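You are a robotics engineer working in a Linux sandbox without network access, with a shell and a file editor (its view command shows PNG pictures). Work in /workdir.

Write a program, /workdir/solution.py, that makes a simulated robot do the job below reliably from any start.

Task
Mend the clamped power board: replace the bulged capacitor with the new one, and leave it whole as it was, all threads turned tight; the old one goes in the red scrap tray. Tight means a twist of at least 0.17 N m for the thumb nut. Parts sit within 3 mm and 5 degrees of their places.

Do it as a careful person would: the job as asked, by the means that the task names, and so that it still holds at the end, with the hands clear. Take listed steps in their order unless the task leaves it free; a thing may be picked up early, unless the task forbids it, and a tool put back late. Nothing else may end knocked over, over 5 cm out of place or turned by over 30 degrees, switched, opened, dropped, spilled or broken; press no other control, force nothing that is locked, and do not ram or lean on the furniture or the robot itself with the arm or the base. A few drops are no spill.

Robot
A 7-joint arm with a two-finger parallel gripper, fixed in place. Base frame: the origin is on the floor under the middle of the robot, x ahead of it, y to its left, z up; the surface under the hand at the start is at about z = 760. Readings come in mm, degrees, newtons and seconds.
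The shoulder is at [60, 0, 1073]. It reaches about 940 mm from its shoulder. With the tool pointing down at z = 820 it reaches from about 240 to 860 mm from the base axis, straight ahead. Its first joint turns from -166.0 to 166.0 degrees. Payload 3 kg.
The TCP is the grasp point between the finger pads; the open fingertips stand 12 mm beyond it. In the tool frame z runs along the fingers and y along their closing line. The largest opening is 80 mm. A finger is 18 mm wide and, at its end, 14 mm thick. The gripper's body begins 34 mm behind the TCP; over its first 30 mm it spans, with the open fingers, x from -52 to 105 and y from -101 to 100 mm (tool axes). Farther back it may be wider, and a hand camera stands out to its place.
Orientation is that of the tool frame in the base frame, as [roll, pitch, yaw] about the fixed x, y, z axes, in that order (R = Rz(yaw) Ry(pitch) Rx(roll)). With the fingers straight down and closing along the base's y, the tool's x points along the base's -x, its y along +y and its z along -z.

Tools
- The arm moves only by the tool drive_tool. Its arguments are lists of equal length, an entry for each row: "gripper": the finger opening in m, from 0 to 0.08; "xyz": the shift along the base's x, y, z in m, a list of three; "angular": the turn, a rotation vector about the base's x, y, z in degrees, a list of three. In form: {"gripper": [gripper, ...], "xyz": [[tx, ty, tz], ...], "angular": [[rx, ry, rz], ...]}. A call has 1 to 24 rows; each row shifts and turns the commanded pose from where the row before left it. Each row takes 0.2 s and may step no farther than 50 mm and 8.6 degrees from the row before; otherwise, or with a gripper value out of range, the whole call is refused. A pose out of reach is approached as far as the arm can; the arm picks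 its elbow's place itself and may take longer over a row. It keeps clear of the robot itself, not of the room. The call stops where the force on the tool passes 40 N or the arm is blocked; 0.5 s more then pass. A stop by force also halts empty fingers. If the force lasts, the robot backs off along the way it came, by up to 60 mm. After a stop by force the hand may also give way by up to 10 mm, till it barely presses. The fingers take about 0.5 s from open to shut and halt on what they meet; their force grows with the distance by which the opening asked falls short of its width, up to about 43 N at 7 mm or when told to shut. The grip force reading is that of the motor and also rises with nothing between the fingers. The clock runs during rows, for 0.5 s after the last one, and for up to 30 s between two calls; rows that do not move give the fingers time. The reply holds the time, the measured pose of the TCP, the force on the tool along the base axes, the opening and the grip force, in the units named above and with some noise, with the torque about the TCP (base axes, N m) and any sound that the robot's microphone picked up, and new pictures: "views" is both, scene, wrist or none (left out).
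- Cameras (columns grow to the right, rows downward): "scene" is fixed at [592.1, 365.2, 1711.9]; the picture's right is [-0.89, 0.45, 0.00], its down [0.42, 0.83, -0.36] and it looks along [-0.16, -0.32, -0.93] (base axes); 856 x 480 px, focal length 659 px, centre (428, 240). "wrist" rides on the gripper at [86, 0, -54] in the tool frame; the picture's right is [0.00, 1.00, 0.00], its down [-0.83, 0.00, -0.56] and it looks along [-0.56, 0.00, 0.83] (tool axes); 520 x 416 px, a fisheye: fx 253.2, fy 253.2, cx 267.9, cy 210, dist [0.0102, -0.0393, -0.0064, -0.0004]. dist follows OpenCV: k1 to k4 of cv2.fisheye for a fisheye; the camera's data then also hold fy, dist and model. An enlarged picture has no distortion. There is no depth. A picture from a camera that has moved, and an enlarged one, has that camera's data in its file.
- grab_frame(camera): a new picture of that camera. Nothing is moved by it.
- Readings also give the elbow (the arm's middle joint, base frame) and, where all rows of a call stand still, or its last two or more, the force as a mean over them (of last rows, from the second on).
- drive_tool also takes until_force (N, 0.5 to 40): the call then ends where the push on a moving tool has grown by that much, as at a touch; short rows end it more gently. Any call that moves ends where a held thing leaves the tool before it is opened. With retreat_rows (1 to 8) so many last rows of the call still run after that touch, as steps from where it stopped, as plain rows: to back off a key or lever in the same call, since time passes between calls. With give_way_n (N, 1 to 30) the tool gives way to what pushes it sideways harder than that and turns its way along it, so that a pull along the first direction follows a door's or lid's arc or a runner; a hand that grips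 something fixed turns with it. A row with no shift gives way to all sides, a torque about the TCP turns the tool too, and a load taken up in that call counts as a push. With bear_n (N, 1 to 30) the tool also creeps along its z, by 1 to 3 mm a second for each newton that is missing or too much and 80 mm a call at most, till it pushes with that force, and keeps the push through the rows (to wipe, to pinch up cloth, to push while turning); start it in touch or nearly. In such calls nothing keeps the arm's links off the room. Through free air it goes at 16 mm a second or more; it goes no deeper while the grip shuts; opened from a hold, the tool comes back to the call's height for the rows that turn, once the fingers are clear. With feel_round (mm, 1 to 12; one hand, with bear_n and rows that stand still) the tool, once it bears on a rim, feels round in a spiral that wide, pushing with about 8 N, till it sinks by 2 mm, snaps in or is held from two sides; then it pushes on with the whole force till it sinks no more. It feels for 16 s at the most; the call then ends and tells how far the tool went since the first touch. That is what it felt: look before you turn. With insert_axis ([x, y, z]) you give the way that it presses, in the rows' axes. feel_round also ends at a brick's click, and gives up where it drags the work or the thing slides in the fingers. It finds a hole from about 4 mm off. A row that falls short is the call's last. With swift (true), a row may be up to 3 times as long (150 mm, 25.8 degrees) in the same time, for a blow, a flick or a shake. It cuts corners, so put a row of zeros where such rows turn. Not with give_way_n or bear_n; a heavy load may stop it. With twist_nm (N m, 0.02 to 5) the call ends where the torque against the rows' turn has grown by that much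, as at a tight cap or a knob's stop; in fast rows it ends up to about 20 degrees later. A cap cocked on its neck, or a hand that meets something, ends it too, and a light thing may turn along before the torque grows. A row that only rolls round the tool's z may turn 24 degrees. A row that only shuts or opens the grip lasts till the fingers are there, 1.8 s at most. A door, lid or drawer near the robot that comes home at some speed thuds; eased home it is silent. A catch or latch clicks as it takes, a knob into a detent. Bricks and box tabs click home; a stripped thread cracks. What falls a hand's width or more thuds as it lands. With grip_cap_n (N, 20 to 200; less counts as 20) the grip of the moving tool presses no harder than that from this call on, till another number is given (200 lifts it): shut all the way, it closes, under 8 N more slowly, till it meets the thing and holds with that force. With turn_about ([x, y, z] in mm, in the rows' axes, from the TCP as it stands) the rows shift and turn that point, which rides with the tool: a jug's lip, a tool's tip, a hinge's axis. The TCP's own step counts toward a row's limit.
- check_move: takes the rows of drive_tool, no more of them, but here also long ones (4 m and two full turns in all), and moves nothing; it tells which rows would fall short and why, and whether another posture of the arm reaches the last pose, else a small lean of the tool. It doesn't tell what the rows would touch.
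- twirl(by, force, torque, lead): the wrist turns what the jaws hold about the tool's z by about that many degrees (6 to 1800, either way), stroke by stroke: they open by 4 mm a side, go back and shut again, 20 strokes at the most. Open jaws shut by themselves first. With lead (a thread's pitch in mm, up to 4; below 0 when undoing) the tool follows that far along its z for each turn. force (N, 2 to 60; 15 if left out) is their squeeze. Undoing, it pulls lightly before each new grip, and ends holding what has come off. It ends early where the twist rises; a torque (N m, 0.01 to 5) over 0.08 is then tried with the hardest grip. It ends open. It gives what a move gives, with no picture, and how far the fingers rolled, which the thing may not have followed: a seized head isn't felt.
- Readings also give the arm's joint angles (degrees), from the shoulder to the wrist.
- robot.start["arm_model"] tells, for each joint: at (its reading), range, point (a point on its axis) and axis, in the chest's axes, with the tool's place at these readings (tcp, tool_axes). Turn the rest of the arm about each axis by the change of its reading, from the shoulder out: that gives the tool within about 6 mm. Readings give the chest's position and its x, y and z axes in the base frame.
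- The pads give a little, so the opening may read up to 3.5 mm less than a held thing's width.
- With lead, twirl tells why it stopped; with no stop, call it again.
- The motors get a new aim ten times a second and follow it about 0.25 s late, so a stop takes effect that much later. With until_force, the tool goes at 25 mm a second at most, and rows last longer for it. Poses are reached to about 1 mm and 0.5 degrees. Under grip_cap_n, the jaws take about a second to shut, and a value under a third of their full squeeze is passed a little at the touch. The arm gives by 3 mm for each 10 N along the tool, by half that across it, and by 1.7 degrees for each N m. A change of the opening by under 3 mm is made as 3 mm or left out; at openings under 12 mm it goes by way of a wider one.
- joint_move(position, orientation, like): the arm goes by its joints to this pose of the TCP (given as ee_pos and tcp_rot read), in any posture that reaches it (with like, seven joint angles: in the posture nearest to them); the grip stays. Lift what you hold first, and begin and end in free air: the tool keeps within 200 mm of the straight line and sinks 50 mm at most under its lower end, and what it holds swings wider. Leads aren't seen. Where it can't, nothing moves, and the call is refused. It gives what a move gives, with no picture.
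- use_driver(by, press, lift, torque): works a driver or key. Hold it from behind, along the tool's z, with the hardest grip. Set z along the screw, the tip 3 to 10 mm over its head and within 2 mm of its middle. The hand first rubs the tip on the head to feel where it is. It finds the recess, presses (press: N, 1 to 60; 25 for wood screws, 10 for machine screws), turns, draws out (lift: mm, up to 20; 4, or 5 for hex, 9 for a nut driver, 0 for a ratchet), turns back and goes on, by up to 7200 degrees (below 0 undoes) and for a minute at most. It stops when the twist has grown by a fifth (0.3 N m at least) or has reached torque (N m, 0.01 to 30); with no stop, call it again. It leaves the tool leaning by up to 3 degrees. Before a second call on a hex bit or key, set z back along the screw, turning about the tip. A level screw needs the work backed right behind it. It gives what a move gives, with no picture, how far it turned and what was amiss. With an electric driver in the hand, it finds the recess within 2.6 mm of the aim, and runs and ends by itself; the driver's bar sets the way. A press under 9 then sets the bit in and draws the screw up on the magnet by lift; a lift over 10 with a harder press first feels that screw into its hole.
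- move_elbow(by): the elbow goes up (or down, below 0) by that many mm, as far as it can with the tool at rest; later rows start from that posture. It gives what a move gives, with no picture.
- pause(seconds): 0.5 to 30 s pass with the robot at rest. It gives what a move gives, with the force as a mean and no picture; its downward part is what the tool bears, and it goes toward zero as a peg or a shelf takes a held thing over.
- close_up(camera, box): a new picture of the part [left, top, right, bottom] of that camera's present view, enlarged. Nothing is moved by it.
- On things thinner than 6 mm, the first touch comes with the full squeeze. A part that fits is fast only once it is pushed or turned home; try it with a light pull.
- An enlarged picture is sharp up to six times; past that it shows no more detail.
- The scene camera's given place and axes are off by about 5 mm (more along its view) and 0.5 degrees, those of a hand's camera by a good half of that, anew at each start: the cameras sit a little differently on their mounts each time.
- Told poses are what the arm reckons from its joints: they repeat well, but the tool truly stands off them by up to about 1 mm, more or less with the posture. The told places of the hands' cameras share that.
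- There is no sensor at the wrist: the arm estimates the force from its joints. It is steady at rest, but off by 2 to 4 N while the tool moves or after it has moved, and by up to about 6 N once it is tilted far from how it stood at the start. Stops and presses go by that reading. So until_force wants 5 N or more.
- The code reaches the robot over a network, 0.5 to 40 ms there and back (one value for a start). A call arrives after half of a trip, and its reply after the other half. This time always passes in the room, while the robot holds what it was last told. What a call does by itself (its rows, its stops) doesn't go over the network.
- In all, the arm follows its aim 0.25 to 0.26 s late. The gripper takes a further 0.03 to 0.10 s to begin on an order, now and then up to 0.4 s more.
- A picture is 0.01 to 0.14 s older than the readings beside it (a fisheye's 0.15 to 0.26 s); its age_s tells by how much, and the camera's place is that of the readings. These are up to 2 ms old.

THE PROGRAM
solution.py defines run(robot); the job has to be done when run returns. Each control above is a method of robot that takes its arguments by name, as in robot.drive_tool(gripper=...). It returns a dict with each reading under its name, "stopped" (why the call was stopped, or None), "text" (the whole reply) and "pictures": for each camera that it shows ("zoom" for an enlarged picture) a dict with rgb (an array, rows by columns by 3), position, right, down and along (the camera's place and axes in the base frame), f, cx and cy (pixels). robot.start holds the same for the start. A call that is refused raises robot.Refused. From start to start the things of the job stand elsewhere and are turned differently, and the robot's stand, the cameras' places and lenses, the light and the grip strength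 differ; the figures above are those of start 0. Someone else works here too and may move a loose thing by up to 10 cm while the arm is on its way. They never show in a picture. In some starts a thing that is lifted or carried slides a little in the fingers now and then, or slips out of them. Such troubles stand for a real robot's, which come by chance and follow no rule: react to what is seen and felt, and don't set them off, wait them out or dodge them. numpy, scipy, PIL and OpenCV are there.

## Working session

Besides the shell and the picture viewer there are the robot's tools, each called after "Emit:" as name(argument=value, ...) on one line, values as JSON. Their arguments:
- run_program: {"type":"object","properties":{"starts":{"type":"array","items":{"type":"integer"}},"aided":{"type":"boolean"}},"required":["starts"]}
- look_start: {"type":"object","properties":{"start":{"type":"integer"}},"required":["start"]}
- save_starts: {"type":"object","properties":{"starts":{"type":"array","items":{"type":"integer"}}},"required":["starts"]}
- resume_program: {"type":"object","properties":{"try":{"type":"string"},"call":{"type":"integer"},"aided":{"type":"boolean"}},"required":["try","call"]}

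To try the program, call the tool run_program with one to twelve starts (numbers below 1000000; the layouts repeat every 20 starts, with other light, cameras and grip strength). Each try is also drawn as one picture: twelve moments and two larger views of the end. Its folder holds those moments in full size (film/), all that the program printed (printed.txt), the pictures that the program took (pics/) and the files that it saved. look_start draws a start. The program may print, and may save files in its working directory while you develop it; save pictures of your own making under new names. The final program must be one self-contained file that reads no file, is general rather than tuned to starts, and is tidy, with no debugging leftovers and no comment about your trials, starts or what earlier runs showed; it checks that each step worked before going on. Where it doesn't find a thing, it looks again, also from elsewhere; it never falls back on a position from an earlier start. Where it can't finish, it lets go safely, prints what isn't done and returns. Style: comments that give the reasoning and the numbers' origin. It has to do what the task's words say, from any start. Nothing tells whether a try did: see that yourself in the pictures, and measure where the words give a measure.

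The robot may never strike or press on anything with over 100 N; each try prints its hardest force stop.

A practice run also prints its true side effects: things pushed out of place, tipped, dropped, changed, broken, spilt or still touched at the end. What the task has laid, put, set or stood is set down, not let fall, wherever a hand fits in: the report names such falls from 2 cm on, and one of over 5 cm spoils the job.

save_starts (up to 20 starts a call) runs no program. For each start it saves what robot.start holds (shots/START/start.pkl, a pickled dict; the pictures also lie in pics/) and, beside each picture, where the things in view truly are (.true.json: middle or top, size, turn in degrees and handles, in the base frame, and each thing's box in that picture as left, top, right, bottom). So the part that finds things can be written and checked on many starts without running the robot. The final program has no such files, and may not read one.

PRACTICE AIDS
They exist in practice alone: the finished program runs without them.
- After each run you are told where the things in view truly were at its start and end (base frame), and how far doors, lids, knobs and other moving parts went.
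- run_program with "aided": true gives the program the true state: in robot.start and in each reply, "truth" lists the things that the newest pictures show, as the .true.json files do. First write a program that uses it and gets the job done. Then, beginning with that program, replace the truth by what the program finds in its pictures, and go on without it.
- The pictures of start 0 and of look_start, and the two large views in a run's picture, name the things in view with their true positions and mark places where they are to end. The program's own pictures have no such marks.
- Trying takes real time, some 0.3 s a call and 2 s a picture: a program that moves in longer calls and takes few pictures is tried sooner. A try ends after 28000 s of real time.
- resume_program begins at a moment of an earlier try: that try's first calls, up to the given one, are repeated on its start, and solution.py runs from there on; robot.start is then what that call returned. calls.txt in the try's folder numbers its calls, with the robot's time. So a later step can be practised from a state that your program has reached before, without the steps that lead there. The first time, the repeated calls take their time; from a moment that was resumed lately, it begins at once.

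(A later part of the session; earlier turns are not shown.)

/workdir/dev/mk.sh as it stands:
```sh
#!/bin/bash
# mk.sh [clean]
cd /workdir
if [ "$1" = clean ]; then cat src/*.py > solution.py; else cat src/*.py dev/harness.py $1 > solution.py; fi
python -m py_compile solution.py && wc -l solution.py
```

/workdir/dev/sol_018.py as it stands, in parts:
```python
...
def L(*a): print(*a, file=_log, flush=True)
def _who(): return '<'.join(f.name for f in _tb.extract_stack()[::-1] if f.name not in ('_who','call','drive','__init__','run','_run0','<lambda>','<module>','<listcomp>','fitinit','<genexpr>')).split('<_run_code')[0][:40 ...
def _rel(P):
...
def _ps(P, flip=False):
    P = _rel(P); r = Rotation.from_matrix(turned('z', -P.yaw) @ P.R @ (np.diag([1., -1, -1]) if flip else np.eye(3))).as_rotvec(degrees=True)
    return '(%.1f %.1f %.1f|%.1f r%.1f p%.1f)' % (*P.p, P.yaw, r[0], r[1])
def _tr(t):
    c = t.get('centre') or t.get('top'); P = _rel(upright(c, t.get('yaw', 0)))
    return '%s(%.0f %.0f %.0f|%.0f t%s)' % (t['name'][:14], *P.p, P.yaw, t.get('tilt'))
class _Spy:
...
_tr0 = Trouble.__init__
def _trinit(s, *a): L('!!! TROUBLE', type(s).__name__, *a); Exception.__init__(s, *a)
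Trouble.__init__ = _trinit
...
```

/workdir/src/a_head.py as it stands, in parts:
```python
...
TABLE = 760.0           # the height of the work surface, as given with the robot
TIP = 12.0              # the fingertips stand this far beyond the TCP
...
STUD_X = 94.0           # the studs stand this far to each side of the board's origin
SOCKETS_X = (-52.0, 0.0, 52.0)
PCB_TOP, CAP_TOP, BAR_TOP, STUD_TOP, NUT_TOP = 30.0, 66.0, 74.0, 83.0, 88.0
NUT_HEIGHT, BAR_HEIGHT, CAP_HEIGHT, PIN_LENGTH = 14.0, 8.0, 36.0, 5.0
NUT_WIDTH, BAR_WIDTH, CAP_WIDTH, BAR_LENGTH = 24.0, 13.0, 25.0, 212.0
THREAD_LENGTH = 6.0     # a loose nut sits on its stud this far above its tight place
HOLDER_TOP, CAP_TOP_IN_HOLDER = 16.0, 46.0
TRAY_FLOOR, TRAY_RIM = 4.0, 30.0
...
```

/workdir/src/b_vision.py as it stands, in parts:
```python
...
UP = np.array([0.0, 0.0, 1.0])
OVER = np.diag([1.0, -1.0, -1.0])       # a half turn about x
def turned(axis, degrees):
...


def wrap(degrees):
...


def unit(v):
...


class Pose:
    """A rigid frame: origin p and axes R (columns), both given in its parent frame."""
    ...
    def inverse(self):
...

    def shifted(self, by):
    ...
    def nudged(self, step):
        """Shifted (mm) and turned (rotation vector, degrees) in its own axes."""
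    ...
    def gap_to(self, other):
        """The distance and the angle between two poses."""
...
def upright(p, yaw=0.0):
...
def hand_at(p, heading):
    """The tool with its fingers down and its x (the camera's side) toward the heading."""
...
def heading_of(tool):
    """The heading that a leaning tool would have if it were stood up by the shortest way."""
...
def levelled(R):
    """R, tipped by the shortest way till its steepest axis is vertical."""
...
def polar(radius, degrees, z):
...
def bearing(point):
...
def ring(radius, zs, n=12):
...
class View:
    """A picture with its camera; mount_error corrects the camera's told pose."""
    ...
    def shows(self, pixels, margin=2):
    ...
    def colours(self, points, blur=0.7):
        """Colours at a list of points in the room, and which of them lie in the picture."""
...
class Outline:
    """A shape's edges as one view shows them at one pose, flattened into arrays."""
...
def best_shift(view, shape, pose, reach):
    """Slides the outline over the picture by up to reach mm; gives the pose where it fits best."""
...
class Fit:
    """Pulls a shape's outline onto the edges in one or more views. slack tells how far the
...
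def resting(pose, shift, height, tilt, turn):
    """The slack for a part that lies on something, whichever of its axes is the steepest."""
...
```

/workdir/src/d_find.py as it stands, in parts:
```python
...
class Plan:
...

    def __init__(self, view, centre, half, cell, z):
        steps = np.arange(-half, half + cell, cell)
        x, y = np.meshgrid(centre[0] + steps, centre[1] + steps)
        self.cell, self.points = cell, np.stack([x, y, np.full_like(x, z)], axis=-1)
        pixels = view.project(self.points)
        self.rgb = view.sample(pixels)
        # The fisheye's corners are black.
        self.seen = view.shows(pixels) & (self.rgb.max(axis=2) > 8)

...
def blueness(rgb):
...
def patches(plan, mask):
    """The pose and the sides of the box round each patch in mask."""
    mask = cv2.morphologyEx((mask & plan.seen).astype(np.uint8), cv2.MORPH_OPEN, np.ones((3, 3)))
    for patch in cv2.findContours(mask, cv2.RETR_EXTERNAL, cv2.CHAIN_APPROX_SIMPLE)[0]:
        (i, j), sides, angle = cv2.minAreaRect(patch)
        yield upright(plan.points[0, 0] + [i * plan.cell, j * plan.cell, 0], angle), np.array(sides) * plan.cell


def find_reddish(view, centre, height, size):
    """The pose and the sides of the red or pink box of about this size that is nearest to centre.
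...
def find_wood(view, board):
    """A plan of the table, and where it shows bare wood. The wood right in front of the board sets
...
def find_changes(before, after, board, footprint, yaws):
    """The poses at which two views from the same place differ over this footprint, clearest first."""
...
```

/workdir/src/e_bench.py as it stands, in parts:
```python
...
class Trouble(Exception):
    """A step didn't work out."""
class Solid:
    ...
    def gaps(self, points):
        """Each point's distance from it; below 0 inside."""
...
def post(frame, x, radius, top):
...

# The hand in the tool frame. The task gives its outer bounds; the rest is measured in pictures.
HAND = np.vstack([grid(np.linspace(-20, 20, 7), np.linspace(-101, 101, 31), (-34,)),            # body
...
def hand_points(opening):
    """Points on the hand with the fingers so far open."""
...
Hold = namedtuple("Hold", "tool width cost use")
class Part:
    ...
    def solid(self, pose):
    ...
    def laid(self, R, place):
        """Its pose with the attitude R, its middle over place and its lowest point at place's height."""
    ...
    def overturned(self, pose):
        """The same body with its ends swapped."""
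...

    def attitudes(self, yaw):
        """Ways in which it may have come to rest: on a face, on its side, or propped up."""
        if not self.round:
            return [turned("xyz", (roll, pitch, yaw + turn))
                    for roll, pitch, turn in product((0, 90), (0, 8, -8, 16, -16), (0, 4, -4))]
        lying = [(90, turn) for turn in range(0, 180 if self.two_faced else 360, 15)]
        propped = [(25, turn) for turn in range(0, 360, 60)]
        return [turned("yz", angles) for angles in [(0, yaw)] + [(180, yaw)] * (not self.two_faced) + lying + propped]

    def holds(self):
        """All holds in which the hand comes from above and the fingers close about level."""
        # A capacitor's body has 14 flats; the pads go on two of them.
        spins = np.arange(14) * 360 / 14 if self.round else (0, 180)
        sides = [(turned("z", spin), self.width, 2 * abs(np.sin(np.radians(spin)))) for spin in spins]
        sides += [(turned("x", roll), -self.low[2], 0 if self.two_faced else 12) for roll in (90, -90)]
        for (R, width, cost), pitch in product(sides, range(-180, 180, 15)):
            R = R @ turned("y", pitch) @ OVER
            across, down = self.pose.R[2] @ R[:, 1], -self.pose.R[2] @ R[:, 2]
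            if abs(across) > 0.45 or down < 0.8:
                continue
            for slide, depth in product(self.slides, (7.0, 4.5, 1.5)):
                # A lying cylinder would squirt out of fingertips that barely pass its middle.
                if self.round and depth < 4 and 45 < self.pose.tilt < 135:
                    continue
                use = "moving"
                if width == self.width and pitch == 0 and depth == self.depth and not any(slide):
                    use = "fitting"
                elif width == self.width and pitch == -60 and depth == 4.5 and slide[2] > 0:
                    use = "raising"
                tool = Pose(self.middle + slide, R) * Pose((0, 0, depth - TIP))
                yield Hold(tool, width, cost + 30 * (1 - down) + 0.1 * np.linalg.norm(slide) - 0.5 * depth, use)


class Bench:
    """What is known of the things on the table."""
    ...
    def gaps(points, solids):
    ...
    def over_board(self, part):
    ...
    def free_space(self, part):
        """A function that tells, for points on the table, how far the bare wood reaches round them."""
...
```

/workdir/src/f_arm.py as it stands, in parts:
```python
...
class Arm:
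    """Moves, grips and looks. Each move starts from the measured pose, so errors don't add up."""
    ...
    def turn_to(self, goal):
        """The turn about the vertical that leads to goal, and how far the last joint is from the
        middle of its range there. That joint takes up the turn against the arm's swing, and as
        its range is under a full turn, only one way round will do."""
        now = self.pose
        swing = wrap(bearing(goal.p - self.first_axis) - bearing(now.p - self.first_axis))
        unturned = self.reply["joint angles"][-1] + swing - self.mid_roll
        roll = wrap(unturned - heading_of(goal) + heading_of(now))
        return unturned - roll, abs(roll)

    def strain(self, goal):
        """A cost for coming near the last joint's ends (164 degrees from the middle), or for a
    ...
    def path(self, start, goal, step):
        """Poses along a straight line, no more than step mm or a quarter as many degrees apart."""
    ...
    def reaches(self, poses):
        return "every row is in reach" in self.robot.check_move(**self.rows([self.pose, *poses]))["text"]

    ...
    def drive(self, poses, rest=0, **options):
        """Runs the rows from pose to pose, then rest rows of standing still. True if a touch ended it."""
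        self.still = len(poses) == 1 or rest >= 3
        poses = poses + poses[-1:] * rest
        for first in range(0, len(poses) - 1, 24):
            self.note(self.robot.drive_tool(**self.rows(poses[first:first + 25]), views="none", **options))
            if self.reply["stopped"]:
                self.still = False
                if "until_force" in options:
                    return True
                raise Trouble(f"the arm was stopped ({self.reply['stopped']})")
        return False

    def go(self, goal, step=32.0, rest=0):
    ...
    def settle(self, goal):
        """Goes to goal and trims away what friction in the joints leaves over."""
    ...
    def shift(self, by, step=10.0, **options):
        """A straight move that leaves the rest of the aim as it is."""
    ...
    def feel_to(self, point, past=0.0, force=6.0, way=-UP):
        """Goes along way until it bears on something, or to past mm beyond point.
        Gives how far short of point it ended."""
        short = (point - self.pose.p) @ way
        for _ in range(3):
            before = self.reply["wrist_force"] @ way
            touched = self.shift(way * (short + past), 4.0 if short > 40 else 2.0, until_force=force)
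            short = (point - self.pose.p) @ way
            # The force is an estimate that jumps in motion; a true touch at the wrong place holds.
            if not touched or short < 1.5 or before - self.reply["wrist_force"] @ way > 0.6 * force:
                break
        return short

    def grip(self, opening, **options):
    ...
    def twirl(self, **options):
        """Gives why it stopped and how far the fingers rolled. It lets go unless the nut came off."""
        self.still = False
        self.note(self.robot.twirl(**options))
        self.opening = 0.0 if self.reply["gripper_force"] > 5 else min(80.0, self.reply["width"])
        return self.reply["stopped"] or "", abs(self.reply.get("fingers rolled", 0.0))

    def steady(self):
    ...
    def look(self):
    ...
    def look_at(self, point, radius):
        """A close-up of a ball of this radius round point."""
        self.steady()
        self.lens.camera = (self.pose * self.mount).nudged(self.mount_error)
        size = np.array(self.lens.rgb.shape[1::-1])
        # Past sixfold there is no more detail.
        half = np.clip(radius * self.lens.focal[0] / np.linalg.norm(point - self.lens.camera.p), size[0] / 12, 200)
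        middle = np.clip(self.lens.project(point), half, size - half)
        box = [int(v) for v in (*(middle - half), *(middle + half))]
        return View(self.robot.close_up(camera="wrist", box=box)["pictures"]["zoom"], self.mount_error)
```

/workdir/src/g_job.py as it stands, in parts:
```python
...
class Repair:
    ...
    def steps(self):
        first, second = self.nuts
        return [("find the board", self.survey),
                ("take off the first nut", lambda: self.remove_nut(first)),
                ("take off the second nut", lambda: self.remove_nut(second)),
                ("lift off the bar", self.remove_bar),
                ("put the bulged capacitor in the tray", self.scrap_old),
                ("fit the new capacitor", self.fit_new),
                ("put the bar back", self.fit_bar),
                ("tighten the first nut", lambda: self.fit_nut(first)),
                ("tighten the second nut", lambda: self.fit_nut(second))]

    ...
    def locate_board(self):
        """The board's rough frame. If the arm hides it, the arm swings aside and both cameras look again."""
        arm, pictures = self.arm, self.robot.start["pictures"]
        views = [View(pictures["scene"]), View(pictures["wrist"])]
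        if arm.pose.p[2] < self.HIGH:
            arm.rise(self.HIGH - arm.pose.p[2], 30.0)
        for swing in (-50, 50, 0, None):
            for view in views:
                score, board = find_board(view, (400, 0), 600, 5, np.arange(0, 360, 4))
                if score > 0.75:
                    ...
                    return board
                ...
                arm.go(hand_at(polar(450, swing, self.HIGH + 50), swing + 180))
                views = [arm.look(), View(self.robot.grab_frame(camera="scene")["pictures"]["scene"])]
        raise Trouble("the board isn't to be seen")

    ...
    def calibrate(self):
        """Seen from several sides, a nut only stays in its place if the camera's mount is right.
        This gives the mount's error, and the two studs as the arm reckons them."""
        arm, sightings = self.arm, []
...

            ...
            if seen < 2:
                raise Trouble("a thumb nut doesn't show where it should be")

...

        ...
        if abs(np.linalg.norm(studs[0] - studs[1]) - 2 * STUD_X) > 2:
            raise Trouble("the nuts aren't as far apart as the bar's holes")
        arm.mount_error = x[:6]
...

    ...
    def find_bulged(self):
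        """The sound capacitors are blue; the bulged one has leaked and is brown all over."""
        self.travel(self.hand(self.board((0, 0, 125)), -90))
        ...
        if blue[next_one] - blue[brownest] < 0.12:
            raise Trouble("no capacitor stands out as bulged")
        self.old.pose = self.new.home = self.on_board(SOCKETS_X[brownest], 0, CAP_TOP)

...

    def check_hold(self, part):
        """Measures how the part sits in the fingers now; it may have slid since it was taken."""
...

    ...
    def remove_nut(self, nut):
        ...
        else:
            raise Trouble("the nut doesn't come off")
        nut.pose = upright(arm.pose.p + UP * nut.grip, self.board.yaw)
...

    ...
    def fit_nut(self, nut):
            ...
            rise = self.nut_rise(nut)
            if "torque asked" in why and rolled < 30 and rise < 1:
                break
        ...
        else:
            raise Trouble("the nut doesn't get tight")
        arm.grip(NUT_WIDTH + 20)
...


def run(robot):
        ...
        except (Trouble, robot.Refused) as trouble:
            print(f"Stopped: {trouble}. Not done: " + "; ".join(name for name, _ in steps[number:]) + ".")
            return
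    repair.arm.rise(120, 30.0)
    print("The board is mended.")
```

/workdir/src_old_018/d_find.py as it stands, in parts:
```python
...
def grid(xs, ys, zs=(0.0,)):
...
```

```bash
cd /workdir; rm src/g_job.py
python - <<'E'
s=open('/workdir/src/e_bench.py').read()
s=s.replace('''    def holds(self):
        """All holds in which the hand comes from above and the fingers close about level."""''','''    def holds(self, pose):
        """The holds at this pose in which the hand comes from above and the fingers close about level."""''')
s=s.replace("self.pose.R[2] @ R[:, 1], -self.pose.R[2] @ R[:, 2]","pose.R[2] @ R[:, 1], -pose.R[2] @ R[:, 2]").replace("45 < self.pose.tilt < 135","45 < pose.tilt < 135")
s=s.replace('''    def attitudes(self, yaw):''','''    def named_anew(self, pose):
        """Of all the frames that describe the same body, the one that the holds are made for:
        top face up, y level if it lies on its side, and else x as near to its old way as can be."""
        if self.two_faced and pose.tilt > 90:
            pose = self.overturned(pose)
        z = pose.R[:, 2]
        if not self.round:
            return pose * upright((0, 0, 0), 180 * (pose.R[:, 0] @ self.pose.R[:, 0] < 0))
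        y = unit(np.cross(UP, z) if 45 < pose.tilt < 135 else np.cross(z, self.home.R[:, 0]))
        return Pose(pose.p, np.column_stack([np.cross(y, z), y, z]))

    def attitudes(self, yaw):''')
open('/workdir/src/e_bench.py','w').write(s)
s=open('/workdir/src/d_find.py').read()
s=s.replace("yield upright(plan.points[0, 0] + [i * plan.cell, j * plan.cell, 0], angle), np.array(sides) * plan.cell","yield upright([*plan.points[0, 0, :2] + np.array([i, j]) * plan.cell, TABLE], angle), np.array(sides) * plan.cell")
s=s.replace('''    """The pose and the sides of the box round each patch in mask."""''','''    """The pose on the table and the sides of the box round each patch in mask."""''')
open('/workdir/src/d_find.py','w').write(s)
E
cat > src/g_worker.py <<'E'


# ---------------------------------------------------------------- handling the parts

class Worker:
    """Finds, takes and sets down the parts, wherever and however they lie."""

    CROSSING = 100.0    # with its lowest point this far over the table, the hand clears the nuts
    HIGH = 265.0        # and at this height the cabinet
    PLAY = 9.0          # the fingers open this much wider than what they take

    def __init__(self, robot):
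        self.robot, self.arm, self.bench = robot, Arm(robot), Bench()
        self.overviews = []

    # ------------------------------------------------------------ getting about

    def way_to(self, goal):
        """The ends of a free way across, to be reached by going straight up and left straight down."""
        arm, part = self.arm, self.arm.held
        points = np.vstack([hand_points(arm.opening)] + ([part.in_hand(part.points)] if part else []))
        solids = self.bench.solids(part)
        for floor in (self.CROSSING, self.HIGH):
            ends = [p.shifted(UP * max(0, TABLE + floor - p(points)[:, 2].min())) for p in (arm.pose, goal)]
            across = arm.path(*ends, 32.0)
            if self.bench.gaps(np.array([p(points) for p in across[1:]]), solids).min() > 5:
                return ends if arm.reaches([*across[::3], ends[1], goal]) else None
        return None

    def travel(self, choices):
        """Goes to the cheapest goal that can be reached. A choice is (cost, goal, ...); gives the one taken."""
        arm, refused = self.arm, []
        for choice in sorted(choices, key=lambda c: c[0] + arm.strain(c[1])):
            goal = choice[1]
            if len(refused) > 40 or any(np.all(np.less(goal.gap_to(other), (30, 12))) for other in refused):
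                continue
            way = self.way_to(goal)
            if way is None:
                refused.append(goal)
                continue
            if way[0].p[2] > arm.pose.p[2] + 2:
                arm.shift(way[0].p - arm.pose.p, 25.0)
            arm.go(way[1])
            if way[1].p[2] > goal.p[2] + 2 and arm.feel_to(goal.p, force=10.0) > 4:
                raise Trouble("the hand met something on its way down")
            return choice
        raise Trouble("the hand can't get there")

    def view_from(self, point, heading, swing=180, height=55.0):
        """Brings the camera to point's side toward heading, or up to swing degrees from that."""
        z = max(point[2] + height, TABLE + self.CROSSING + TIP)
        self.travel([(0.04 * (abs(turn) + np.hypot(x, y) + up),
                      hand_at([*point[:2], z + up], heading + turn) * Pose((-x, y, 0)))
                     for turn, x, y, up in product(range(-swing, swing + 1, 30), (0, 45, 90), (0, -60, 60), (0, 50))])

    def overview(self, x=0.0):
        """From here the hand's camera takes in the board and 400 mm of table to each side."""
        board = self.bench.board
        self.view_from(board((x, -15, 0)), board.yaw - 90, swing=30, height=self.HIGH + 15)
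        return self.arm.look()

    def remember(self, x=0.0):
        """Keeps an overview, to tell later what has changed. The tray and the holder are loose too."""
        self.arm.opening = 20.0
        view = self.overview(x)
        self.overviews.append((self.arm.pose, view))
        self.find_vessels(view)
        return view

    def find_vessels(self, view):
        bench = self.bench
        tray = find_reddish(view, bench.board.p, 0.7 * TRAY_RIM, (115, 140))
        holder = find_reddish(view, bench.board.p, HOLDER_TOP, (60, 66))
        bench.tray, bench.tray_sides = tray or (bench.tray, bench.tray_sides)
        bench.holder = holder[0] if holder else bench.holder

    # ------------------------------------------------------------ finding a part

    def measure(self, shape, guess, slack, reach, radius=22.0, under=6.0):
        """Fits shape to a close-up round guess, from which it may be up to reach mm away."""
        view = self.arm.look_at(guess((0, 0, -under)), radius + reach / 2)
        return Fit([view], shape, best_shift(view, shape, guess, reach)[0], slack)

    def picture_of(self, part, pose, margin):
        return self.arm.look_at(pose(part.middle), part.height / 2 + margin) if part.round else self.arm.look()

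    def face(self, part, pose):
        """Looks from the table's front; at the bar, from its side."""
        front = self.bench.board.yaw - 90
        heading = front if part.round else front + wrap(2 * (pose.yaw - 90 - front)) / 2
        self.view_from(pose(part.middle), heading, height=55.0 if part.round else 75.0)

    def is_still_at(self, part, pose):
        """The part's pose if it lies about as expected."""
        self.face(part, pose)
        view = self.picture_of(part, pose, 24.0)
        starts = (pose, best_shift(view, part.shape, pose, 12)[0])
        fit = best_of(Fit([view], part.shape, start, resting(pose, 3, 2, 1, 3)) for start in starts)
        return fit.pose if fit.share > 0.65 else None

    def recognise(self, part, place):
        """The part's pose if it lies near place in any way. Clutter can pass for it from one side,
        so it has to show from others too; that also tells a capacitor's top from its foot."""
        arm, middle = self.arm, place(part.middle)
        self.face(part, place)
        views, starts = [self.picture_of(part, place, 45.0)], []
        sight = middle - views[0].camera.p
        for R, level in product(part.attitudes(place.yaw), range(0, 46 if part.round else 76, 15)):
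            guess = part.laid(R, np.array([*middle[:2], TABLE + level]))
            guess = guess.shifted([*sight[:2] * (guess(part.middle) - middle)[2] / sight[2], 0])
            starts.append(best_shift(views[0], part.shape, guess, 35))
        starts = [pose for pose, _ in sorted(starts, key=lambda start: -start[1])[:30]]
        fits = [Fit(views, part.shape, pose, resting(pose, 4, 8, 10, 10)) for pose in starts]
        fits = sorted((fit for fit in fits if self.could_be(part, fit.pose)), key=lambda fit: -fit.share)[:6]
        if not fits or fits[0].share < 0.45:
            return None
        heading = heading_of(arm.pose)
        for turn in (110, -110):
            try:
                self.view_from(fits[0].pose(part.middle), heading + turn, swing=60)
            except Trouble:
                continue
            views.append(self.picture_of(part, fits[0].pose, 30.0))
        starts = [pose for fit in fits for pose in (fit.pose, part.overturned(fit.pose))]
        fit = best_of(Fit(views, part.shape, pose, resting(pose, 3, 4, 6, 6)) for pose in starts)
        return fit.pose if fit.share > 0.5 and self.could_be(part, fit.pose) else None

    def could_be(self, part, pose):
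        """Not if that would be inside the table, the board or something else that is known."""
        bench = self.bench
        return (bench.gaps(pose(part.middle), bench.solids(part)) > -1 or pose.gap_to(part.home)[0] < 10) \
            and pose(part.points)[:, 2].min() > TABLE - 4

    def places_to_search(self, part):
        """Under where it was last, then wherever the table differs from how it looked before."""
        board = self.bench.board
        level = upright((0, 0, 0), part.pose.yaw).R
        spot = part.pose(part.middle)
        yield part.laid(level, np.array([*spot[:2], TABLE + PCB_TOP * self.bench.over_board(part)]))
        footprint = ring(7, (0,), 8) if part.round else grid(np.linspace(-100, 100, 30), (-2, 2))
        for tool, before in (self.overviews[-1], *self.overviews[:3]):
            self.arm.opening = 20.0
            self.travel([(0, tool)])
            self.arm.settle(tool)
            changes = find_changes(before, self.arm.look(), board, footprint, (0,) if part.round else range(0, 180, 3))
            yield from (part.laid(change.R, change.p - UP * 10) for change in changes[:8])

    def find(self, part):
        self.arm.opening = 60.0
        pose = None if part.lost else self.is_still_at(part, part.pose)
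        if pose is None:
            part.lost, tried = True, []
            for place in self.places_to_search(part):
                if any(np.all(np.less(place.gap_to(other), (15, 8 if not part.round else 999))) for other in tried):
                    continue
                tried.append(place)
                self.arm.opening = 60.0
                try:
                    pose = self.recognise(part, place)
                except Trouble:
                    continue
                if pose:
                    break
            else:
                raise Trouble(f"the {part.name} isn't to be found")
        part.pose, part.lost = part.named_anew(pose), False
        if part is self.bench.new and part.pose.tilt < 45:
            self.find_stripe(part)

    def find_stripe(self, cap):
        """Goes round an upright capacitor until its stripe shows."""
        for side in (-90, 0, 180, 90, -135, -45, 45, 135):
            self.view_from(cap.pose.p, cap.pose.yaw + side, swing=30)
            view = self.picture_of(cap, cap.pose, 8.0)
            near = bearing(cap.pose.inverse()(view.camera.p))
            fits = [Fit([view], keyed_cap_shape, cap.pose * upright((0, 0, 0), near + 90 + spin), (1, 1, 0.5, 0.5, 0.5, 5))
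                    for spin in range(-40, 41, 5)]
            fit = max(fits, key=lambda f: f.shares.get("stripe", 0) + f.share)
            # A glint has edges too, but only the stripe is pale all across.
            stripe, beside = (np.median(blueness(view.colours(fit.pose(np.array(
                [polar(12.43, a - 90, z) for a in angles for z in range(-25, -4, 3)])))[0]))
                for angles in (range(-14, 15, 4), (-34, -29, -24, 24, 29, 34)))
            if fit.shares.get("stripe", 0) > 0.6 and beside - stripe > 0.08:
                cap.pose = fit.pose
                return
        raise Trouble("the capacitor's stripe isn't to be seen")

    # ------------------------------------------------------------ taking and setting down

    def refit(self, part, guess, slack):
        """Measures a part that lies in or just under the fingers."""
        arm, shape = self.arm, part.shape
        if part is self.bench.new and part.hold.use == "fitting":
            shape = keyed_cap_shape
        views = [self.picture_of(part, guess, 14.0)]
        starts = [guess, best_shift(views[0], shape, guess, 6)[0]]
        if not part.round:
            # The wide picture places the bar roughly, close-ups of its two holes finely.
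            starts = [best_of(Fit(views, shape, start, slack, (10, 7, 5, 3, 2)) for start in starts).pose]
            views += [arm.look_at(starts[0]((x, 0, 0)), 16.0) for x in (-STUD_X, STUD_X)]
        return best_of(Fit(views, shape, start, slack, reaches)
                       for start, reaches in product(starts, ((8, 5, 3, 3, 2), (20, 14, 10, 7, 5, 3, 3, 2))))

    def take(self, part):
        """Takes the part in the fitting hold if there is room for that, else as best it can."""
        arm, bench = self.arm, self.bench
        solids, choices = bench.solids(part), []
        bonus = {"fitting": 20, "raising": 12 * (part is bench.new), "moving": 0}
        for hold, play in product(part.holds(part.pose), (self.PLAY, 4.0)):
            tool = part.pose * hold.tool
            cost = hold.cost - bonus[hold.use] - bench.room(tool, hold.width + play, solids) + 8 * (play < self.PLAY)
            if cost < np.inf:
                choices.append((cost, tool * Pose((0, 0, -32)), hold, play))
        if not choices:
            raise Trouble(f"there is no room for the fingers at the {part.name}")
        arm.opening = 40.0
        _, _, part.hold, play = self.travel(choices)
        arm.opening = part.hold.width + play
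        if not part.mounted:
            # A last look from close by, as it may have been moved while the hand was on its way.
            fit = self.refit(part, part.pose, resting(part.pose, 2, 0.5, 0.3, 1))
            if fit.share < 0.35:
                raise Trouble(f"the {part.name} isn't where it was a moment ago")
            part.pose = fit.pose
        part.mounted = False
        tool = part.pose * part.hold.tool
        arm.settle(tool * Pose((0, 0, -28)))
        if arm.feel_to(tool.p, force=8.0, way=tool.R[:, 2]) > 3:
            raise Trouble(f"the fingers landed on something at the {part.name}")
        self.lift(part)

    def lift(self, part):
        """Shuts the fingers on the part, checks its width, and draws it out of its place."""
        arm = self.arm
        # Pins bear what it takes to press them home, but needn't bear the full grip.
        arm.grip(0.0, grip_cap_n=200 if part.two_faced or part.hold.width == part.width else 20)
        if not -4 < arm.reply["width"] - part.hold.width < 2:
            arm.grip(part.hold.width + self.PLAY)
            raise Trouble(f"the fingers missed the {part.name}")
        # Shutting centres it between the pads.
        part.in_hand = arm.pose.inverse() * part.pose
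        part.in_hand.p[1] -= part.in_hand(part.middle)[1]
        arm.held = part
        # A capacitor leaves its socket at some 13 N; what takes much more is caught.
        if arm.shift(UP * 22, 3.0, until_force=30):
            self.release(part)
            raise Trouble(f"the {part.name} is stuck")

    def release(self, part):
        arm = self.arm
        part.pose, arm.held = arm.pose * part.in_hand, None
        arm.grip(part.hold.width + 3)
        arm.grip(part.hold.width + self.PLAY)
        arm.shift(-30 * arm.pose.R[:, 2])

    def check_hold(self, part):
        """Measures how the part sits in the fingers now, as it may have slid."""
        arm = self.arm
        arm.steady()
        fit = self.refit(part, arm.pose * part.in_hand, (3, 3, 3, 2, 2, 2) if part.round else (3, 1, 3, 0.5, 2, 0.5))
        if fit.share < 0.4:
            raise Trouble(f"the {part.name} doesn't show in the fingers as it should")
        part.in_hand = arm.pose.inverse() * fit.pose
        # Past this the hand would have to lean or shift into its neighbours.
        if np.any(np.greater(part.in_hand.gap_to(part.hold.tool.inverse()), (7, 8))):
            raise Trouble(f"the {part.name} has slid too far in the fingers")

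    def seats_for(self, part, poses, over):
        """Choices for bringing the held part over one of these poses."""
        solids, choices = self.bench.solids(part), []
        for cost, pose in poses:
            tool = pose * part.in_hand.inverse()
            room = self.bench.room(tool, part.hold.width + self.PLAY, solids)
            if room > 0:
                choices.append((cost - room, over(tool), pose))
        return choices

    def lower_into(self, part, seat, depth):
        """Lowers the held part into a fit that is depth mm deep. The fits have about 1.2 mm of
        play each way, so if it rests on the rim, it is tried again a little to each side."""
        arm = self.arm
        for offset in ((0, 0), (0, 0), (1, 0), (-1, 0), (0, 1), (0, -1), (1, 1), (-1, -1), (1, -1), (-1, 1)):
            arm.go((seat * part.in_hand.inverse()).shifted(UP * (depth + 10)), 15.0)
            self.check_hold(part)
            tool = seat * Pose((*offset, 0)) * part.in_hand.inverse()
            arm.settle(tool.shifted(UP * (depth + 3)))
            if arm.feel_to(tool.p, past=3.0, force=5.0) < min(2.5, 0.6 * depth):
                return
            arm.shift(UP * 8, 4.0)
        raise Trouble(f"the {part.name} doesn't go in")

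    def spots_for(self, part):
        """Poses on the bare table where the part could lie as it lay before, each with a cost."""
        bench, R = self.bench, levelled(part.pose.R)
        free, solids = bench.free_space(part), bench.solids(part)
        places = bench.board(grid(np.arange(-300, 381, 20), np.arange(-120, 161, 5)))
        raising = [h for h in part.holds(Pose(R=R)) if h.use == "raising" and part is bench.new]
        for heading in range(0, 360, 45):
            turn = wrap(bench.board.yaw + heading - heading_of(Pose(R=R) * part.in_hand.inverse()))
            shape = part.laid(turned("z", turn) @ R, np.zeros(3))
            space = free(places[:, None] + shape(part.points)).min(axis=1)
            costs = 0.02 * np.linalg.norm(places - part.pose(part.middle), axis=1) - 0.3 * np.minimum(space, 36)
            ranking = costs + 0.1 * np.maximum(0, 380 - np.hypot(*places.T[:2]))
            for i in [i for i in np.argsort(ranking) if space[i] > 15][:120:4]:
                pose, cost = shape.shifted(places[i]), costs[i] + 0.01 * abs(turn)
                if raising:
                    # It is to be taken again from there, with the hand leaning.
                    tool = pose * min(raising, key=lambda h: h.cost).tool
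                    cost += 2 * self.arm.strain(tool) - bench.room(tool, part.width + self.PLAY, solids)
                if cost < np.inf:
                    yield cost, pose

    def set_down(self, part, poses):
        """Sets the held part down at the best of these poses."""
        arm = self.arm
        pose = self.travel(self.seats_for(part, poses, lambda tool: tool.shifted(UP * 15)))[2]
        if arm.feel_to((pose * part.in_hand.inverse()).p, past=8.0) > 8:
            self.bench.fixed.append(part.solid(pose))
            raise Trouble(f"the {part.name} landed on something")
        self.release(part)

    def park(self, part):
        """Gets the held part out of the hand: the new capacitor upright in its holder if the hold
        allows that, anything else on the table."""
        bench = self.bench
        if part is bench.new:
            top = bench.holder.p + UP * CAP_TOP_IN_HOLDER
            # The camera sees past the capacitor to the holder only while the hand stands back.
            choices = self.seats_for(part, [(0, upright(top, yaw)) for yaw in range(0, 360, 15)],
                                     lambda tool: (tool * Pose((0, 0, -60))).shifted(UP * 25))
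            if choices:
                seat = self.travel(choices)[2]
                recess = self.measure(recess_shape, upright(bench.holder.p + UP * HOLDER_TOP), (2, 2, 1, 0, 0, 0), 15)
                if recess.share > 0.4:
                    top = recess.pose.p + UP * (CAP_TOP_IN_HOLDER - HOLDER_TOP)
                    self.lower_into(part, Pose(top, seat.R), HOLDER_TOP + CAP_HEIGHT + PIN_LENGTH - CAP_TOP_IN_HOLDER)
                    self.release(part)
                    return
        self.set_down(part, self.spots_for(part))

    def tip_over(self, part):
        """A nut or bar on its edge, or a capacitor on its head, is tipped over with a fingertip
        if it stands on the table with room round it. Gives whether that was done."""
        arm, bench, corners = self.arm, self.bench, part.pose(part.points)
        if part.pose.tilt < (45 if part.two_faced else 135) or corners[:, 2].min() > TABLE + 3:
            return False
        free, solids, middle = bench.free_space(part), bench.solids(part), part.pose(part.middle)
        tall, thick = (part.width, part.height) if part.two_faced else (part.height, part.width)
        choices = []
        for way in (bearing(part.pose.R[:, 2]) + np.array([0, 180]) if part.two_faced else range(0, 360, 45)):
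            # It goes over once its top has moved by 0.6 of its height. A finger is 14 mm thick.
            push = polar(0.7 * tall + 9, way, 0)
            start = np.array([*middle[:2], TABLE + 0.8 * tall + TIP]) - polar(thick / 2 + 14 + 5, way, 0)
            space = free(corners + polar(tall + 5, way, 0)).min()
            for tool in (hand_at(start, way + side) for side in (90, -90)):
                room = min(bench.room(tool.shifted(by), 0.0, solids) for by in (0 * push, push))
                if room > 0 and space > 5:
                    choices.append((-room - 0.2 * min(space, 40), tool, push))
        if choices:
            arm.opening = 0.0
            arm.shift(self.travel(choices)[2], 2.0, until_force=8)
            arm.shift(UP * 30)
            part.lost = True
        return bool(choices)
E
cat > src/h_job.py <<'E'


# ---------------------------------------------------------------- the job

class Repair(Worker):

    def steps(self):
        """Each step is a part, a test of how that part lies, and what to do while the test fails."""
        bench = self.bench
        (first, second), bar, old, new = bench.nuts, bench.bar, bench.old, bench.new

        def is_off(part):
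            return not bench.over_board(part)

        return [("take off the first nut", first, is_off, self.take_off),
                ("take off the second nut", second, is_off, self.take_off),
                ("lift off the bar", bar, is_off, self.take_off),
                ("put the bulged capacitor in the tray", old, bench.in_tray, self.scrap),
                ("fit the new capacitor", new, self.is_home, self.plug_in),
                ("put the bar back", bar, self.is_home, self.lay_bar),
                ("tighten the first nut", first, self.is_tight, self.screw_on),
                ("tighten the second nut", second, self.is_tight, self.screw_on),
                ("see that the bulged capacitor is still in the tray", old, bench.in_tray, self.scrap)]

    def work_on(self, part, is_done, act):
        """Looks and acts by turns. Trouble only costs a round, as the next starts from what it sees."""
        self.remember()
        last = "it doesn't get there"
        for _ in range(14):
            try:
                if self.arm.held:
                    self.park(self.arm.held)
                if not part.mounted:
                    self.find(part)
                    if is_done(part):
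                        return
                act(part)
            except (Trouble, self.robot.Refused) as trouble:
                last = trouble
                print(f"Trying again: {trouble}.")
        raise Trouble(last)

    def let_go(self):
        """Ends with the hand empty and up. What it holds is set down, if need be right where it is."""
        arm = self.arm
        for act in (lambda part: self.set_down(part, self.spots_for(part)), self.set_down_here):
            try:
                if arm.held:
                    act(arm.held)
            except (Trouble, self.robot.Refused) as trouble:
                print(f"While letting go: {trouble}.")
        if not arm.held:
            arm.shift(UP * max(0, TABLE + self.HIGH - arm.pose.p[2]), 25.0, until_force=15)

    def set_down_here(self, part):
        self.arm.feel_to(np.array([*self.arm.pose.p[:2], TABLE]))
        self.release(part)

    # ------------------------------------------------------------ the survey

    def survey(self):
        bench = self.bench
        self.find_board()
        self.calibrate()
        views = [self.remember(x) for x in (-160, 160, 0)]
        if not (bench.tray and bench.holder):
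            raise Trouble("the red tray or the new capacitor's holder isn't to be seen")
        bench.new.pose = upright(bench.holder.p + UP * CAP_TOP_IN_HOLDER, bench.board.yaw)
        bench.plan, bench.wood = find_wood(views[-1], bench.board)
        self.find_bulged()
        # The bar needs the longest free place, so that is kept for it.
        bar = bench.bar
        bar.hold = next(hold for hold in bar.holds(bar.pose) if hold.use == "fitting")
        bar.in_hand = bar.hold.tool.inverse()
        choices = self.seats_for(bar, self.spots_for(bar), lambda tool: tool)
        if not choices:
            raise Trouble("there is no free place for the bar")
        bar.spot = min(choices, key=lambda c: c[0] + self.arm.strain(c[1]))[2]

    def find_board(self):
        """The board's rough frame. If the arm hides it, the arm swings aside and both cameras look again."""
        arm, bench, pictures = self.arm, self.bench, self.robot.start["pictures"]
        views, z = [View(pictures["scene"]), View(pictures["wrist"])], TABLE + self.HIGH + 35
        arm.shift(UP * max(0, z - arm.pose.p[2]), 30.0)
        for swing in (-50, 50, 0, None):
            for view in views:
                score, board = find_board(view, (400, 0), 600, 5, np.arange(0, 360, 4))
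                if score > 0.75:
                    arm.go(hand_at([*board((0, -30, 0))[:2], z], board.yaw - 90))
                    score, board = find_board(arm.look(), board.p, 40, 2, board.yaw + np.arange(-10, 10.1))
                if score > 0.75:
                    bench.board = board
                    return
            if swing is not None:
                arm.go(hand_at(polar(450, swing, z + 50), swing + 180))
                views = [arm.look(), View(self.robot.grab_frame(camera="scene")["pictures"]["scene"])]
        raise Trouble("the board isn't to be seen")

    def calibrate(self):
        """Seen from several sides, a nut only stays in its place if the camera's mount is right.
        This gives the mount's error, and the two studs as the arm reckons them."""
        arm, bench, sightings = self.arm, self.bench, []
        tops = [bench.board((x, 0, NUT_TOP)) for x in (STUD_X, -STUD_X)]

        def sight(i, reach):
            fit = self.measure(nut_shape, upright(tops[i]), (5, 5, 5, 0, 0, 0), reach)
            if fit.share > 0.55:
                told = fit.outlines[0].view.told
                sightings.append((i, told, told.inverse()(fit.pose.p)))
                tops[i] = fit.pose.p
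            return fit.share > 0.55

        # Far off to the sides of the picture, the nuts show how the camera is rolled.
        self.travel([(0, hand_at(bench.board((0, 0, 150)), bench.board.yaw - 90))])
        for i in (0, 1):
            sight(i, 16)
        for i, headings in ((1, (-90, -170, -10)), (0, (-10, -90, -170))):
            seen = 0
            for heading in headings:
                tool = hand_at([*tops[i][:2], TABLE + NUT_TOP + 32], bench.board.yaw + heading)
                if arm.turn_to(tool)[1] < 156 and self.way_to(tool):
                    arm.go(tool)
                    seen += sight(i, 12)
            if seen < 2:
                raise Trouble("a thumb nut doesn't show where it should be")

        def misfits(x):
            # The mount is good to about 3 mm and 0.3 degrees. Turns about the vertical can't tell
            # height, so the nuts' own height stands in. x[12] takes up an error of scale.
            terms = [x[:3] / 2.5, x[3:6] / 0.3, [(x[8] - TABLE - NUT_TOP) / 0.7, (x[11] - x[8]) / 0.3, x[12] / 0.005]]
            for i, told, seen_at in sightings:
                miss = told.nudged(x[:6]).inverse()(x[6 + 3 * i:9 + 3 * i]) - seen_at * (1 + x[12])
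                depth = miss @ unit(seen_at)
                terms += [(miss - depth * unit(seen_at)) / 0.12, [depth / 0.4]]
            return np.concatenate(terms)

        x = least_squares(misfits, np.r_[np.zeros(6), tops[0], tops[1], 0], loss="soft_l1", f_scale=2, x_scale="jac").x
        studs = x[6:12].reshape(2, 3)
        if abs(np.linalg.norm(studs[0] - studs[1]) - 2 * STUD_X) > 2:
            raise Trouble("the nuts aren't as far apart as the bar's holes")
        arm.mount_error = x[:6]
        bench.board = upright(studs.mean(axis=0) - UP * NUT_TOP, bearing(studs[0] - studs[1]))
        for nut, stud in zip(bench.nuts, studs):
            nut.pose = nut.home = upright(stud, bench.board.yaw - 90)
        bench.bar.pose = bench.bar.home = bench.board * Pose((0, 0, BAR_TOP))

    def find_bulged(self):
        """The sound capacitors are blue; the bulged one has leaked and is brown all over."""
        bench, board = self.bench, self.bench.board
        self.view_from(board((0, 0, 70)), board.yaw - 90, swing=0)
        view = self.arm.look_at(board((0, 0, 48)), 75)
        front = np.array([polar(12.4, a, z) for a in range(-140, -39, 5) for z in range(38, 60, 2)])
        blue = [np.percentile(blueness(view.colours(board(front + (x, 0, 0)))[0]), 85) for x in SOCKETS_X]
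        brownest, *others = np.argsort(blue)
        if blue[others[0]] - blue[brownest] < 0.12:
            raise Trouble("no capacitor stands out as bulged")
        bench.old.pose = bench.old.home = bench.new.home = board * Pose((SOCKETS_X[brownest], 0, CAP_TOP))
        bench.fixed = [post(board, SOCKETS_X[i], CAP_WIDTH / 2, CAP_TOP) for i in others]

    # ------------------------------------------------------------ the nuts

    @staticmethod
    def is_on_stud(nut):
        x, y, rise = nut.pose.p - nut.home.p
        return np.hypot(x, y) < 2.5 and -2 < rise < THREAD_LENGTH + 2 and nut.pose.tilt < 10

    def is_tight(self, nut):
        return nut in self.tightened and self.is_on_stud(nut) and nut.pose.p[2] < nut.home.p[2] + 2

    def turn_nut(self, nut, sign, torque):
        """Gives the nut up to two and a half turns with the hand on the stud's axis; the thread is
        M6, with a pitch of 1 mm. Gives why the turning ended and how far the fingers rolled."""
        arm = self.arm
        # The tool drifts and leans a little in the strokes, so it is set anew each time.
        arm.settle(hand_at([*nut.home.p[:2], nut.pose.p[2] - 0.5], heading_of(arm.pose)))
        why, rolled = arm.twirl(by=900 * sign, force=25, torque=torque, lead=1.0 * sign)
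        nut.pose = upright([*nut.home.p[:2], nut.pose.p[2] - sign * rolled / 360], nut.home.yaw)
        if arm.opening > 0:
            fit = self.measure(nut_shape, nut.pose, (2, 2, 4, 0, 0, 0), 6)
            nut.pose = fit.pose
            if fit.share < 0.4 or not self.is_on_stud(nut):
                raise Trouble("the nut doesn't show on its stud")
        return why, rolled

    def reach_for_stud(self, nut):
        self.arm.opening, nut.mounted = NUT_WIDTH + 14, False
        self.travel([(0.05 * abs(turn), hand_at(nut.pose.p + UP * 16, nut.home.yaw + turn)) for turn in (0, 30, -30)])

    def unscrew(self, nut):
        arm = self.arm
        self.reach_for_stud(nut)
        for _ in range(8):
            self.turn_nut(nut, -1, 0.6)
            if arm.opening == 0:
                nut.pose = upright(arm.pose.p + UP * 0.5, heading_of(arm.pose))
                nut.hold = Hold(nut.pose.inverse() * arm.pose, NUT_WIDTH, 0, "fitting")
                self.lift(nut)
                return
        raise Trouble("the nut doesn't come off")

    def screw_on(self, nut):
        if self.is_on_stud(nut):
            self.reach_for_stud(nut)
            for _ in range(8):
                # 0.17 N m is asked for; the pads begin to slip at about 0.35.
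                why, rolled = self.turn_nut(nut, 1, 0.26)
                if "torque asked" in why and rolled < 30 and nut.pose.p[2] < nut.home.p[2] + 1:
                    self.tightened.append(nut)
                    return
            raise Trouble("the nut doesn't get tight")
        if self.fetch(nut):
            top = nut.home.p + UP * THREAD_LENGTH
            seats = [(0.05 * abs(turn), upright(top, nut.home.yaw + turn - heading_of(nut.hold.tool))) for turn in (0, 30, -30)]
            seat = self.travel(self.seats_for(nut, seats, lambda tool: tool.shifted(UP * 20)))[2]
            self.lower_into(nut, seat, STUD_TOP + NUT_HEIGHT - NUT_TOP - THREAD_LENGTH)
            self.release(nut)

    # ------------------------------------------------------------ the other parts

    @staticmethod
    def is_home(part):
        """Within 2 mm and 4 degrees: the task's bounds, less what the measuring may be off.
        The bar is the same either way round."""
        homes = [part.home] + [part.home * upright((0, 0, 0), 180)] * part.two_faced
        return any(np.all(np.less(part.pose.gap_to(home), (2.0, 4.0))) for home in homes)

    def fetch(self, part):
        """Takes the part for fitting. If it lies wrongly for that, it is brought one move
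        nearer to lying right instead. Gives whether it is now held, ready to be fitted."""
        if self.tip_over(part):
            return False
        self.take(part)
        if part.hold.use != "fitting":
            self.park(part)
        return self.arm.held is part

    def take_off(self, part):
        if part in self.bench.nuts and self.is_on_stud(part):
            self.unscrew(part)
        else:
            self.take(part)
        self.park(part)

    def scrap(self, old):
        bench, R = self.bench, levelled(old.pose.R)
        self.take(old)
        self.view_from(bench.tray.p, bench.board.yaw - 90, height=180.0)
        self.find_vessels(self.arm.look())
        floor = bench.tray.p + UP * TRAY_FLOOR
        self.set_down(old, [(0.01 * abs(turn), old.laid(turned("z", turn) @ R, floor)) for turn in range(-180, 180, 30)])

    def plug_in(self, new):
        arm = self.arm
        if not self.fetch(new):
            return
        self.travel(self.seats_for(new, [(0, new.home)], lambda tool: tool.shifted(UP * 55)))
        socket = self.measure(socket_shape, new.home.shifted(-UP * CAP_HEIGHT), (2, 2, 0.5, 0, 0, 0), 4, 18, 0)
        if socket.share < 0.4:
            raise Trouble("the socket doesn't show as free")
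        seat = Pose([*socket.pose.p[:2], new.home.p[2]], new.home.R)
        self.lower_into(new, seat, PIN_LENGTH)
        # It snaps home at about 15 N; the arm gives by 0.4 mm for each newton.
        for force in (20, 32):
            arm.heard = ""
            arm.shift(-UP * 0.6 * force, 1.5, until_force=force)
            if "snap" in arm.heard:
                break
        self.release(new)

    def lay_bar(self, bar):
        if self.fetch(bar):
            homes = [(0, bar.home), (15, bar.home * upright((0, 0, 0), 180))]
            seat = self.travel(self.seats_for(bar, homes, lambda tool: tool.shifted(UP * 30)))[2]
            self.lower_into(bar, seat, STUD_TOP + BAR_HEIGHT - BAR_TOP)
            self.release(bar)


def run(robot):
    repair = Repair(robot)
    repair.tightened = []
    steps = repair.steps()
    try:
        repair.survey()
        while steps:
            repair.work_on(*steps[0][1:])
            steps.pop(0)
        print("The board is mended.")
    except (Trouble, robot.Refused) as trouble:
        print(f"Stopped: {trouble}. Not done: " + "; ".join(step[0] for step in steps) + ".")
    repair.let_go()
E
cat > dev/harness.py <<'E'


# ======== DEV HARNESS ========
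import pickle as _pk, traceback as _tb, sys as _sys, os as _os, time as _time, glob as _glob
np.set_printoptions(suppress=True, precision=2, linewidth=220)
_log = open('log.txt', 'w'); _st = dict(n=0, job=None, truth={}, hook=None, calls=0, now={})
def L(*a): print(*a, file=_log, flush=True)
_skip = ('_who','call','drive','__init__','run','_run0','<lambda>','<module>','<listcomp>','fitinit','<genexpr>','work_on','_work','_best','best_of','_measure','picture_of','_wrap')
def _who():
    names = [f.name for f in _tb.extract_stack()[::-1] if f.filename == _who.__code__.co_filename and f.name not in _skip]
    return '<'.join(names)[:46]
def _rel(P):
    j = _st['job']
    return j.bench.board.inverse() * P if j and j.bench.board else P
def _ps(P, flip=False):
    P = _rel(P); R = P.R @ (OVER if flip else np.eye(3))
    if not flip and P.tilt > 40: return '(%.1f %.1f %.1f|tilt %.0f z->%.1f x->%.1f)' % (*P.p, P.tilt, bearing(R[:, 2]), bearing(R[:, 0]))
    h = heading_of(Pose(R=R @ OVER)); r = Rotation.from_matrix(turned('z', -h) @ R).as_rotvec(degrees=True)
    return '(%.1f %.1f %.1f|%.1f r%.1f p%.1f)' % (*P.p, h, r[0], r[1])
def _tr(t):
    c = t.get('centre') or t.get('top'); P = _rel(upright(c, t.get('yaw', 0)))
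    return '%s(%.0f %.0f %.0f|%.0f t%s)' % (t['name'][:14], *P.p, P.yaw, t.get('tilt'))
class _Spy:
    def __init__(s, r): s.r = r; s.start = r.start; s.Refused = r.Refused
    def __getattr__(s, name):
        f = getattr(s.r, name)
        def call(**k):
            if _st['hook'] and name == 'drive_tool':
                r = _st['hook'](s, k)
                if r is not None: return r
            _st['n'] += 1; n = _st['n']
            try: r = f(**k)
            except s.Refused as e: L(n, '!!! REFUSED', name, _who(), e); raise
            if name in ('grab_frame', 'close_up'):
                pic = list(r['pictures'].values())[0]; pic['n'] = n; a = _st['job'].arm; b = _st['job'].bench.board
                ok, enc = cv2.imencode('.png', pic['rgb'][:, :, ::-1])
                _pk.dump(dict(pic={**pic, 'rgb': enc}, p=a.pose.p, R=a.pose.R, err=a.mount_error, who=_who(), board=(b.p, b.R) if b else None, truth=r.get('truth')), open('v%04d.pkl' % n, 'wb'))
                L(n, name, _who())
            elif name == 'check_move':
                if 'every row' not in r['text']: L(n, 'CHECK', _who(), r['text'][:230].replace('\n', ' '))
            elif 'ee_pos' in r:
                ex = {x: r[x] for x in r if x in ('heard', 'fingers rolled')}
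                L(n, 't%.0f' % r['time'], _who(), _ps(Pose(r['ee_pos'], turned('xyz', r['tcp_rot'])), True), 'F', r['wrist_force'], 'w', r['width'], r['gripper_force'], 'q7', r['joint angles'][-1], ex or '', (r['stopped'] or '')[:110])
            for t in r.get('truth', []):
                if any(w in t['name'] for w in ('nut', 'bar', 'capac', 'tray')):
                    key = (t['name'], tuple(t.get('centre', ())), t.get('yaw'), t.get('tilt'))
                    if key not in _st['truth']: _st['truth'][key] = 1; L('      TRUTH', _tr(t))
            return r
        return call
def _show(s, tag=''):
    if not s.outlines: L('      FIT none'); return s
    h = _st['job'].arm.pose * Pose(R=OVER); q = h.inverse() * s.pose
    L('      FIT', tag, s.shape.__name__, [o.view.data.get('n') for o in s.outlines], _ps(s.pose), 'd', s.pose.p - s.guess.p, 'hand', q.p, '%.2f' % s.share, {str(k): round(float(v), 2) for k, v in sorted(s.shares.items())})
    for o in s.outlines:
        im = np.ascontiguousarray(o.view.data['rgb'][:, :, ::-1])
        for p in Outline(o.view, s.shape, s.pose).pixels: cv2.circle(im, (int((p[0] - .5) * 16), int((p[1] - .5) * 16)), 14, (0, 255, 0), -1, cv2.LINE_AA, 4)
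        cv2.imwrite('f%04d.jpg' % o.view.data.get('n', 0), im)
    return s
_fit0 = Fit.__init__
def fitinit(s, views, shape, guess, *a, **k):
    s.shape, s.guess = shape, guess; _fit0(s, views, shape, guess, *a, **k)
Fit.__init__ = fitinit
_best0 = best_of
def _best(fits): return _show(_best0(fits))
best_of = _best
_m0 = Worker.measure
def _measure(s, *a, **k): return _show(_m0(s, *a, **k))
Worker.measure = _measure
def _note(cls, name, text):
    f = getattr(cls, name)
    def _wrap(s, *a, **k):
        t = _time.process_time(); r = f(s, *a, **k); L('    >>', name, text(s, r, *a), 'cpu %.1f' % (_time.process_time() - t)); return r
    setattr(cls, name, _wrap)
_note(Worker, 'find', lambda s, r, p: p.name + ' ' + _ps(p.pose) + ' mid ' + str(_rel(p.pose)(p.middle)))
_note(Worker, 'recognise', lambda s, r, p, at: '%s at %s -> %s' % (p.name, _ps(at), r and _ps(r)))
_note(Worker, 'take', lambda s, r, p: '%s %s w%s tool %s %s' % (p.name, p.hold.use, p.hold.width, p.hold.tool.p, Rotation.from_matrix(p.hold.tool.R @ OVER).as_rotvec(degrees=True)))
_note(Worker, 'check_hold', lambda s, r, p: 'off nominal %.1f mm %.1f deg' % p.in_hand.gap_to(p.hold.tool.inverse()))
_note(Worker, 'tip_over', lambda s, r, p: r)
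_note(Worker, 'park', lambda s, r, p: p.name + _ps(p.pose))
_rep0 = Worker.__init__
def _repinit(s, r): _st['job'] = s; _rep0(s, r)
Worker.__init__ = _repinit
_tr0 = Trouble.__init__
def _trinit(s, *a): L('!!! TROUBLE', *a); Exception.__init__(s, *a)
Trouble.__init__ = _trinit
def _save(j, name):
    _pk.dump(dict(bench=j.bench, overviews=[(p, v.data, v.told.inverse() * v.camera) for p, v in j.overviews], err=j.arm.mount_error, opening=j.arm.opening, n=_st['n']), open(name, 'wb'))
_w0 = Repair.work_on
def _work(s, part, *a):
    L('==== STEP', part.name, a[1].__name__, 'after call', _st['n'])
    return _w0(s, part, *a)
Repair.work_on = _work
_run0 = run
def run(robot):
    try: _run0(_Spy(robot))
    finally:
        j = _st['job']; b = j.bench; L('mount', j.arm.mount_error, 'board', b.board and (b.board.p, b.board.yaw), 'spot', b.bar.spot and _ps(b.bar.spot), 'cpu', _time.process_time())
E
sed -i 's/v%03d/v%04d/' dev/v.py; dev/mk.sh
```

```text
1579 solution.py
```

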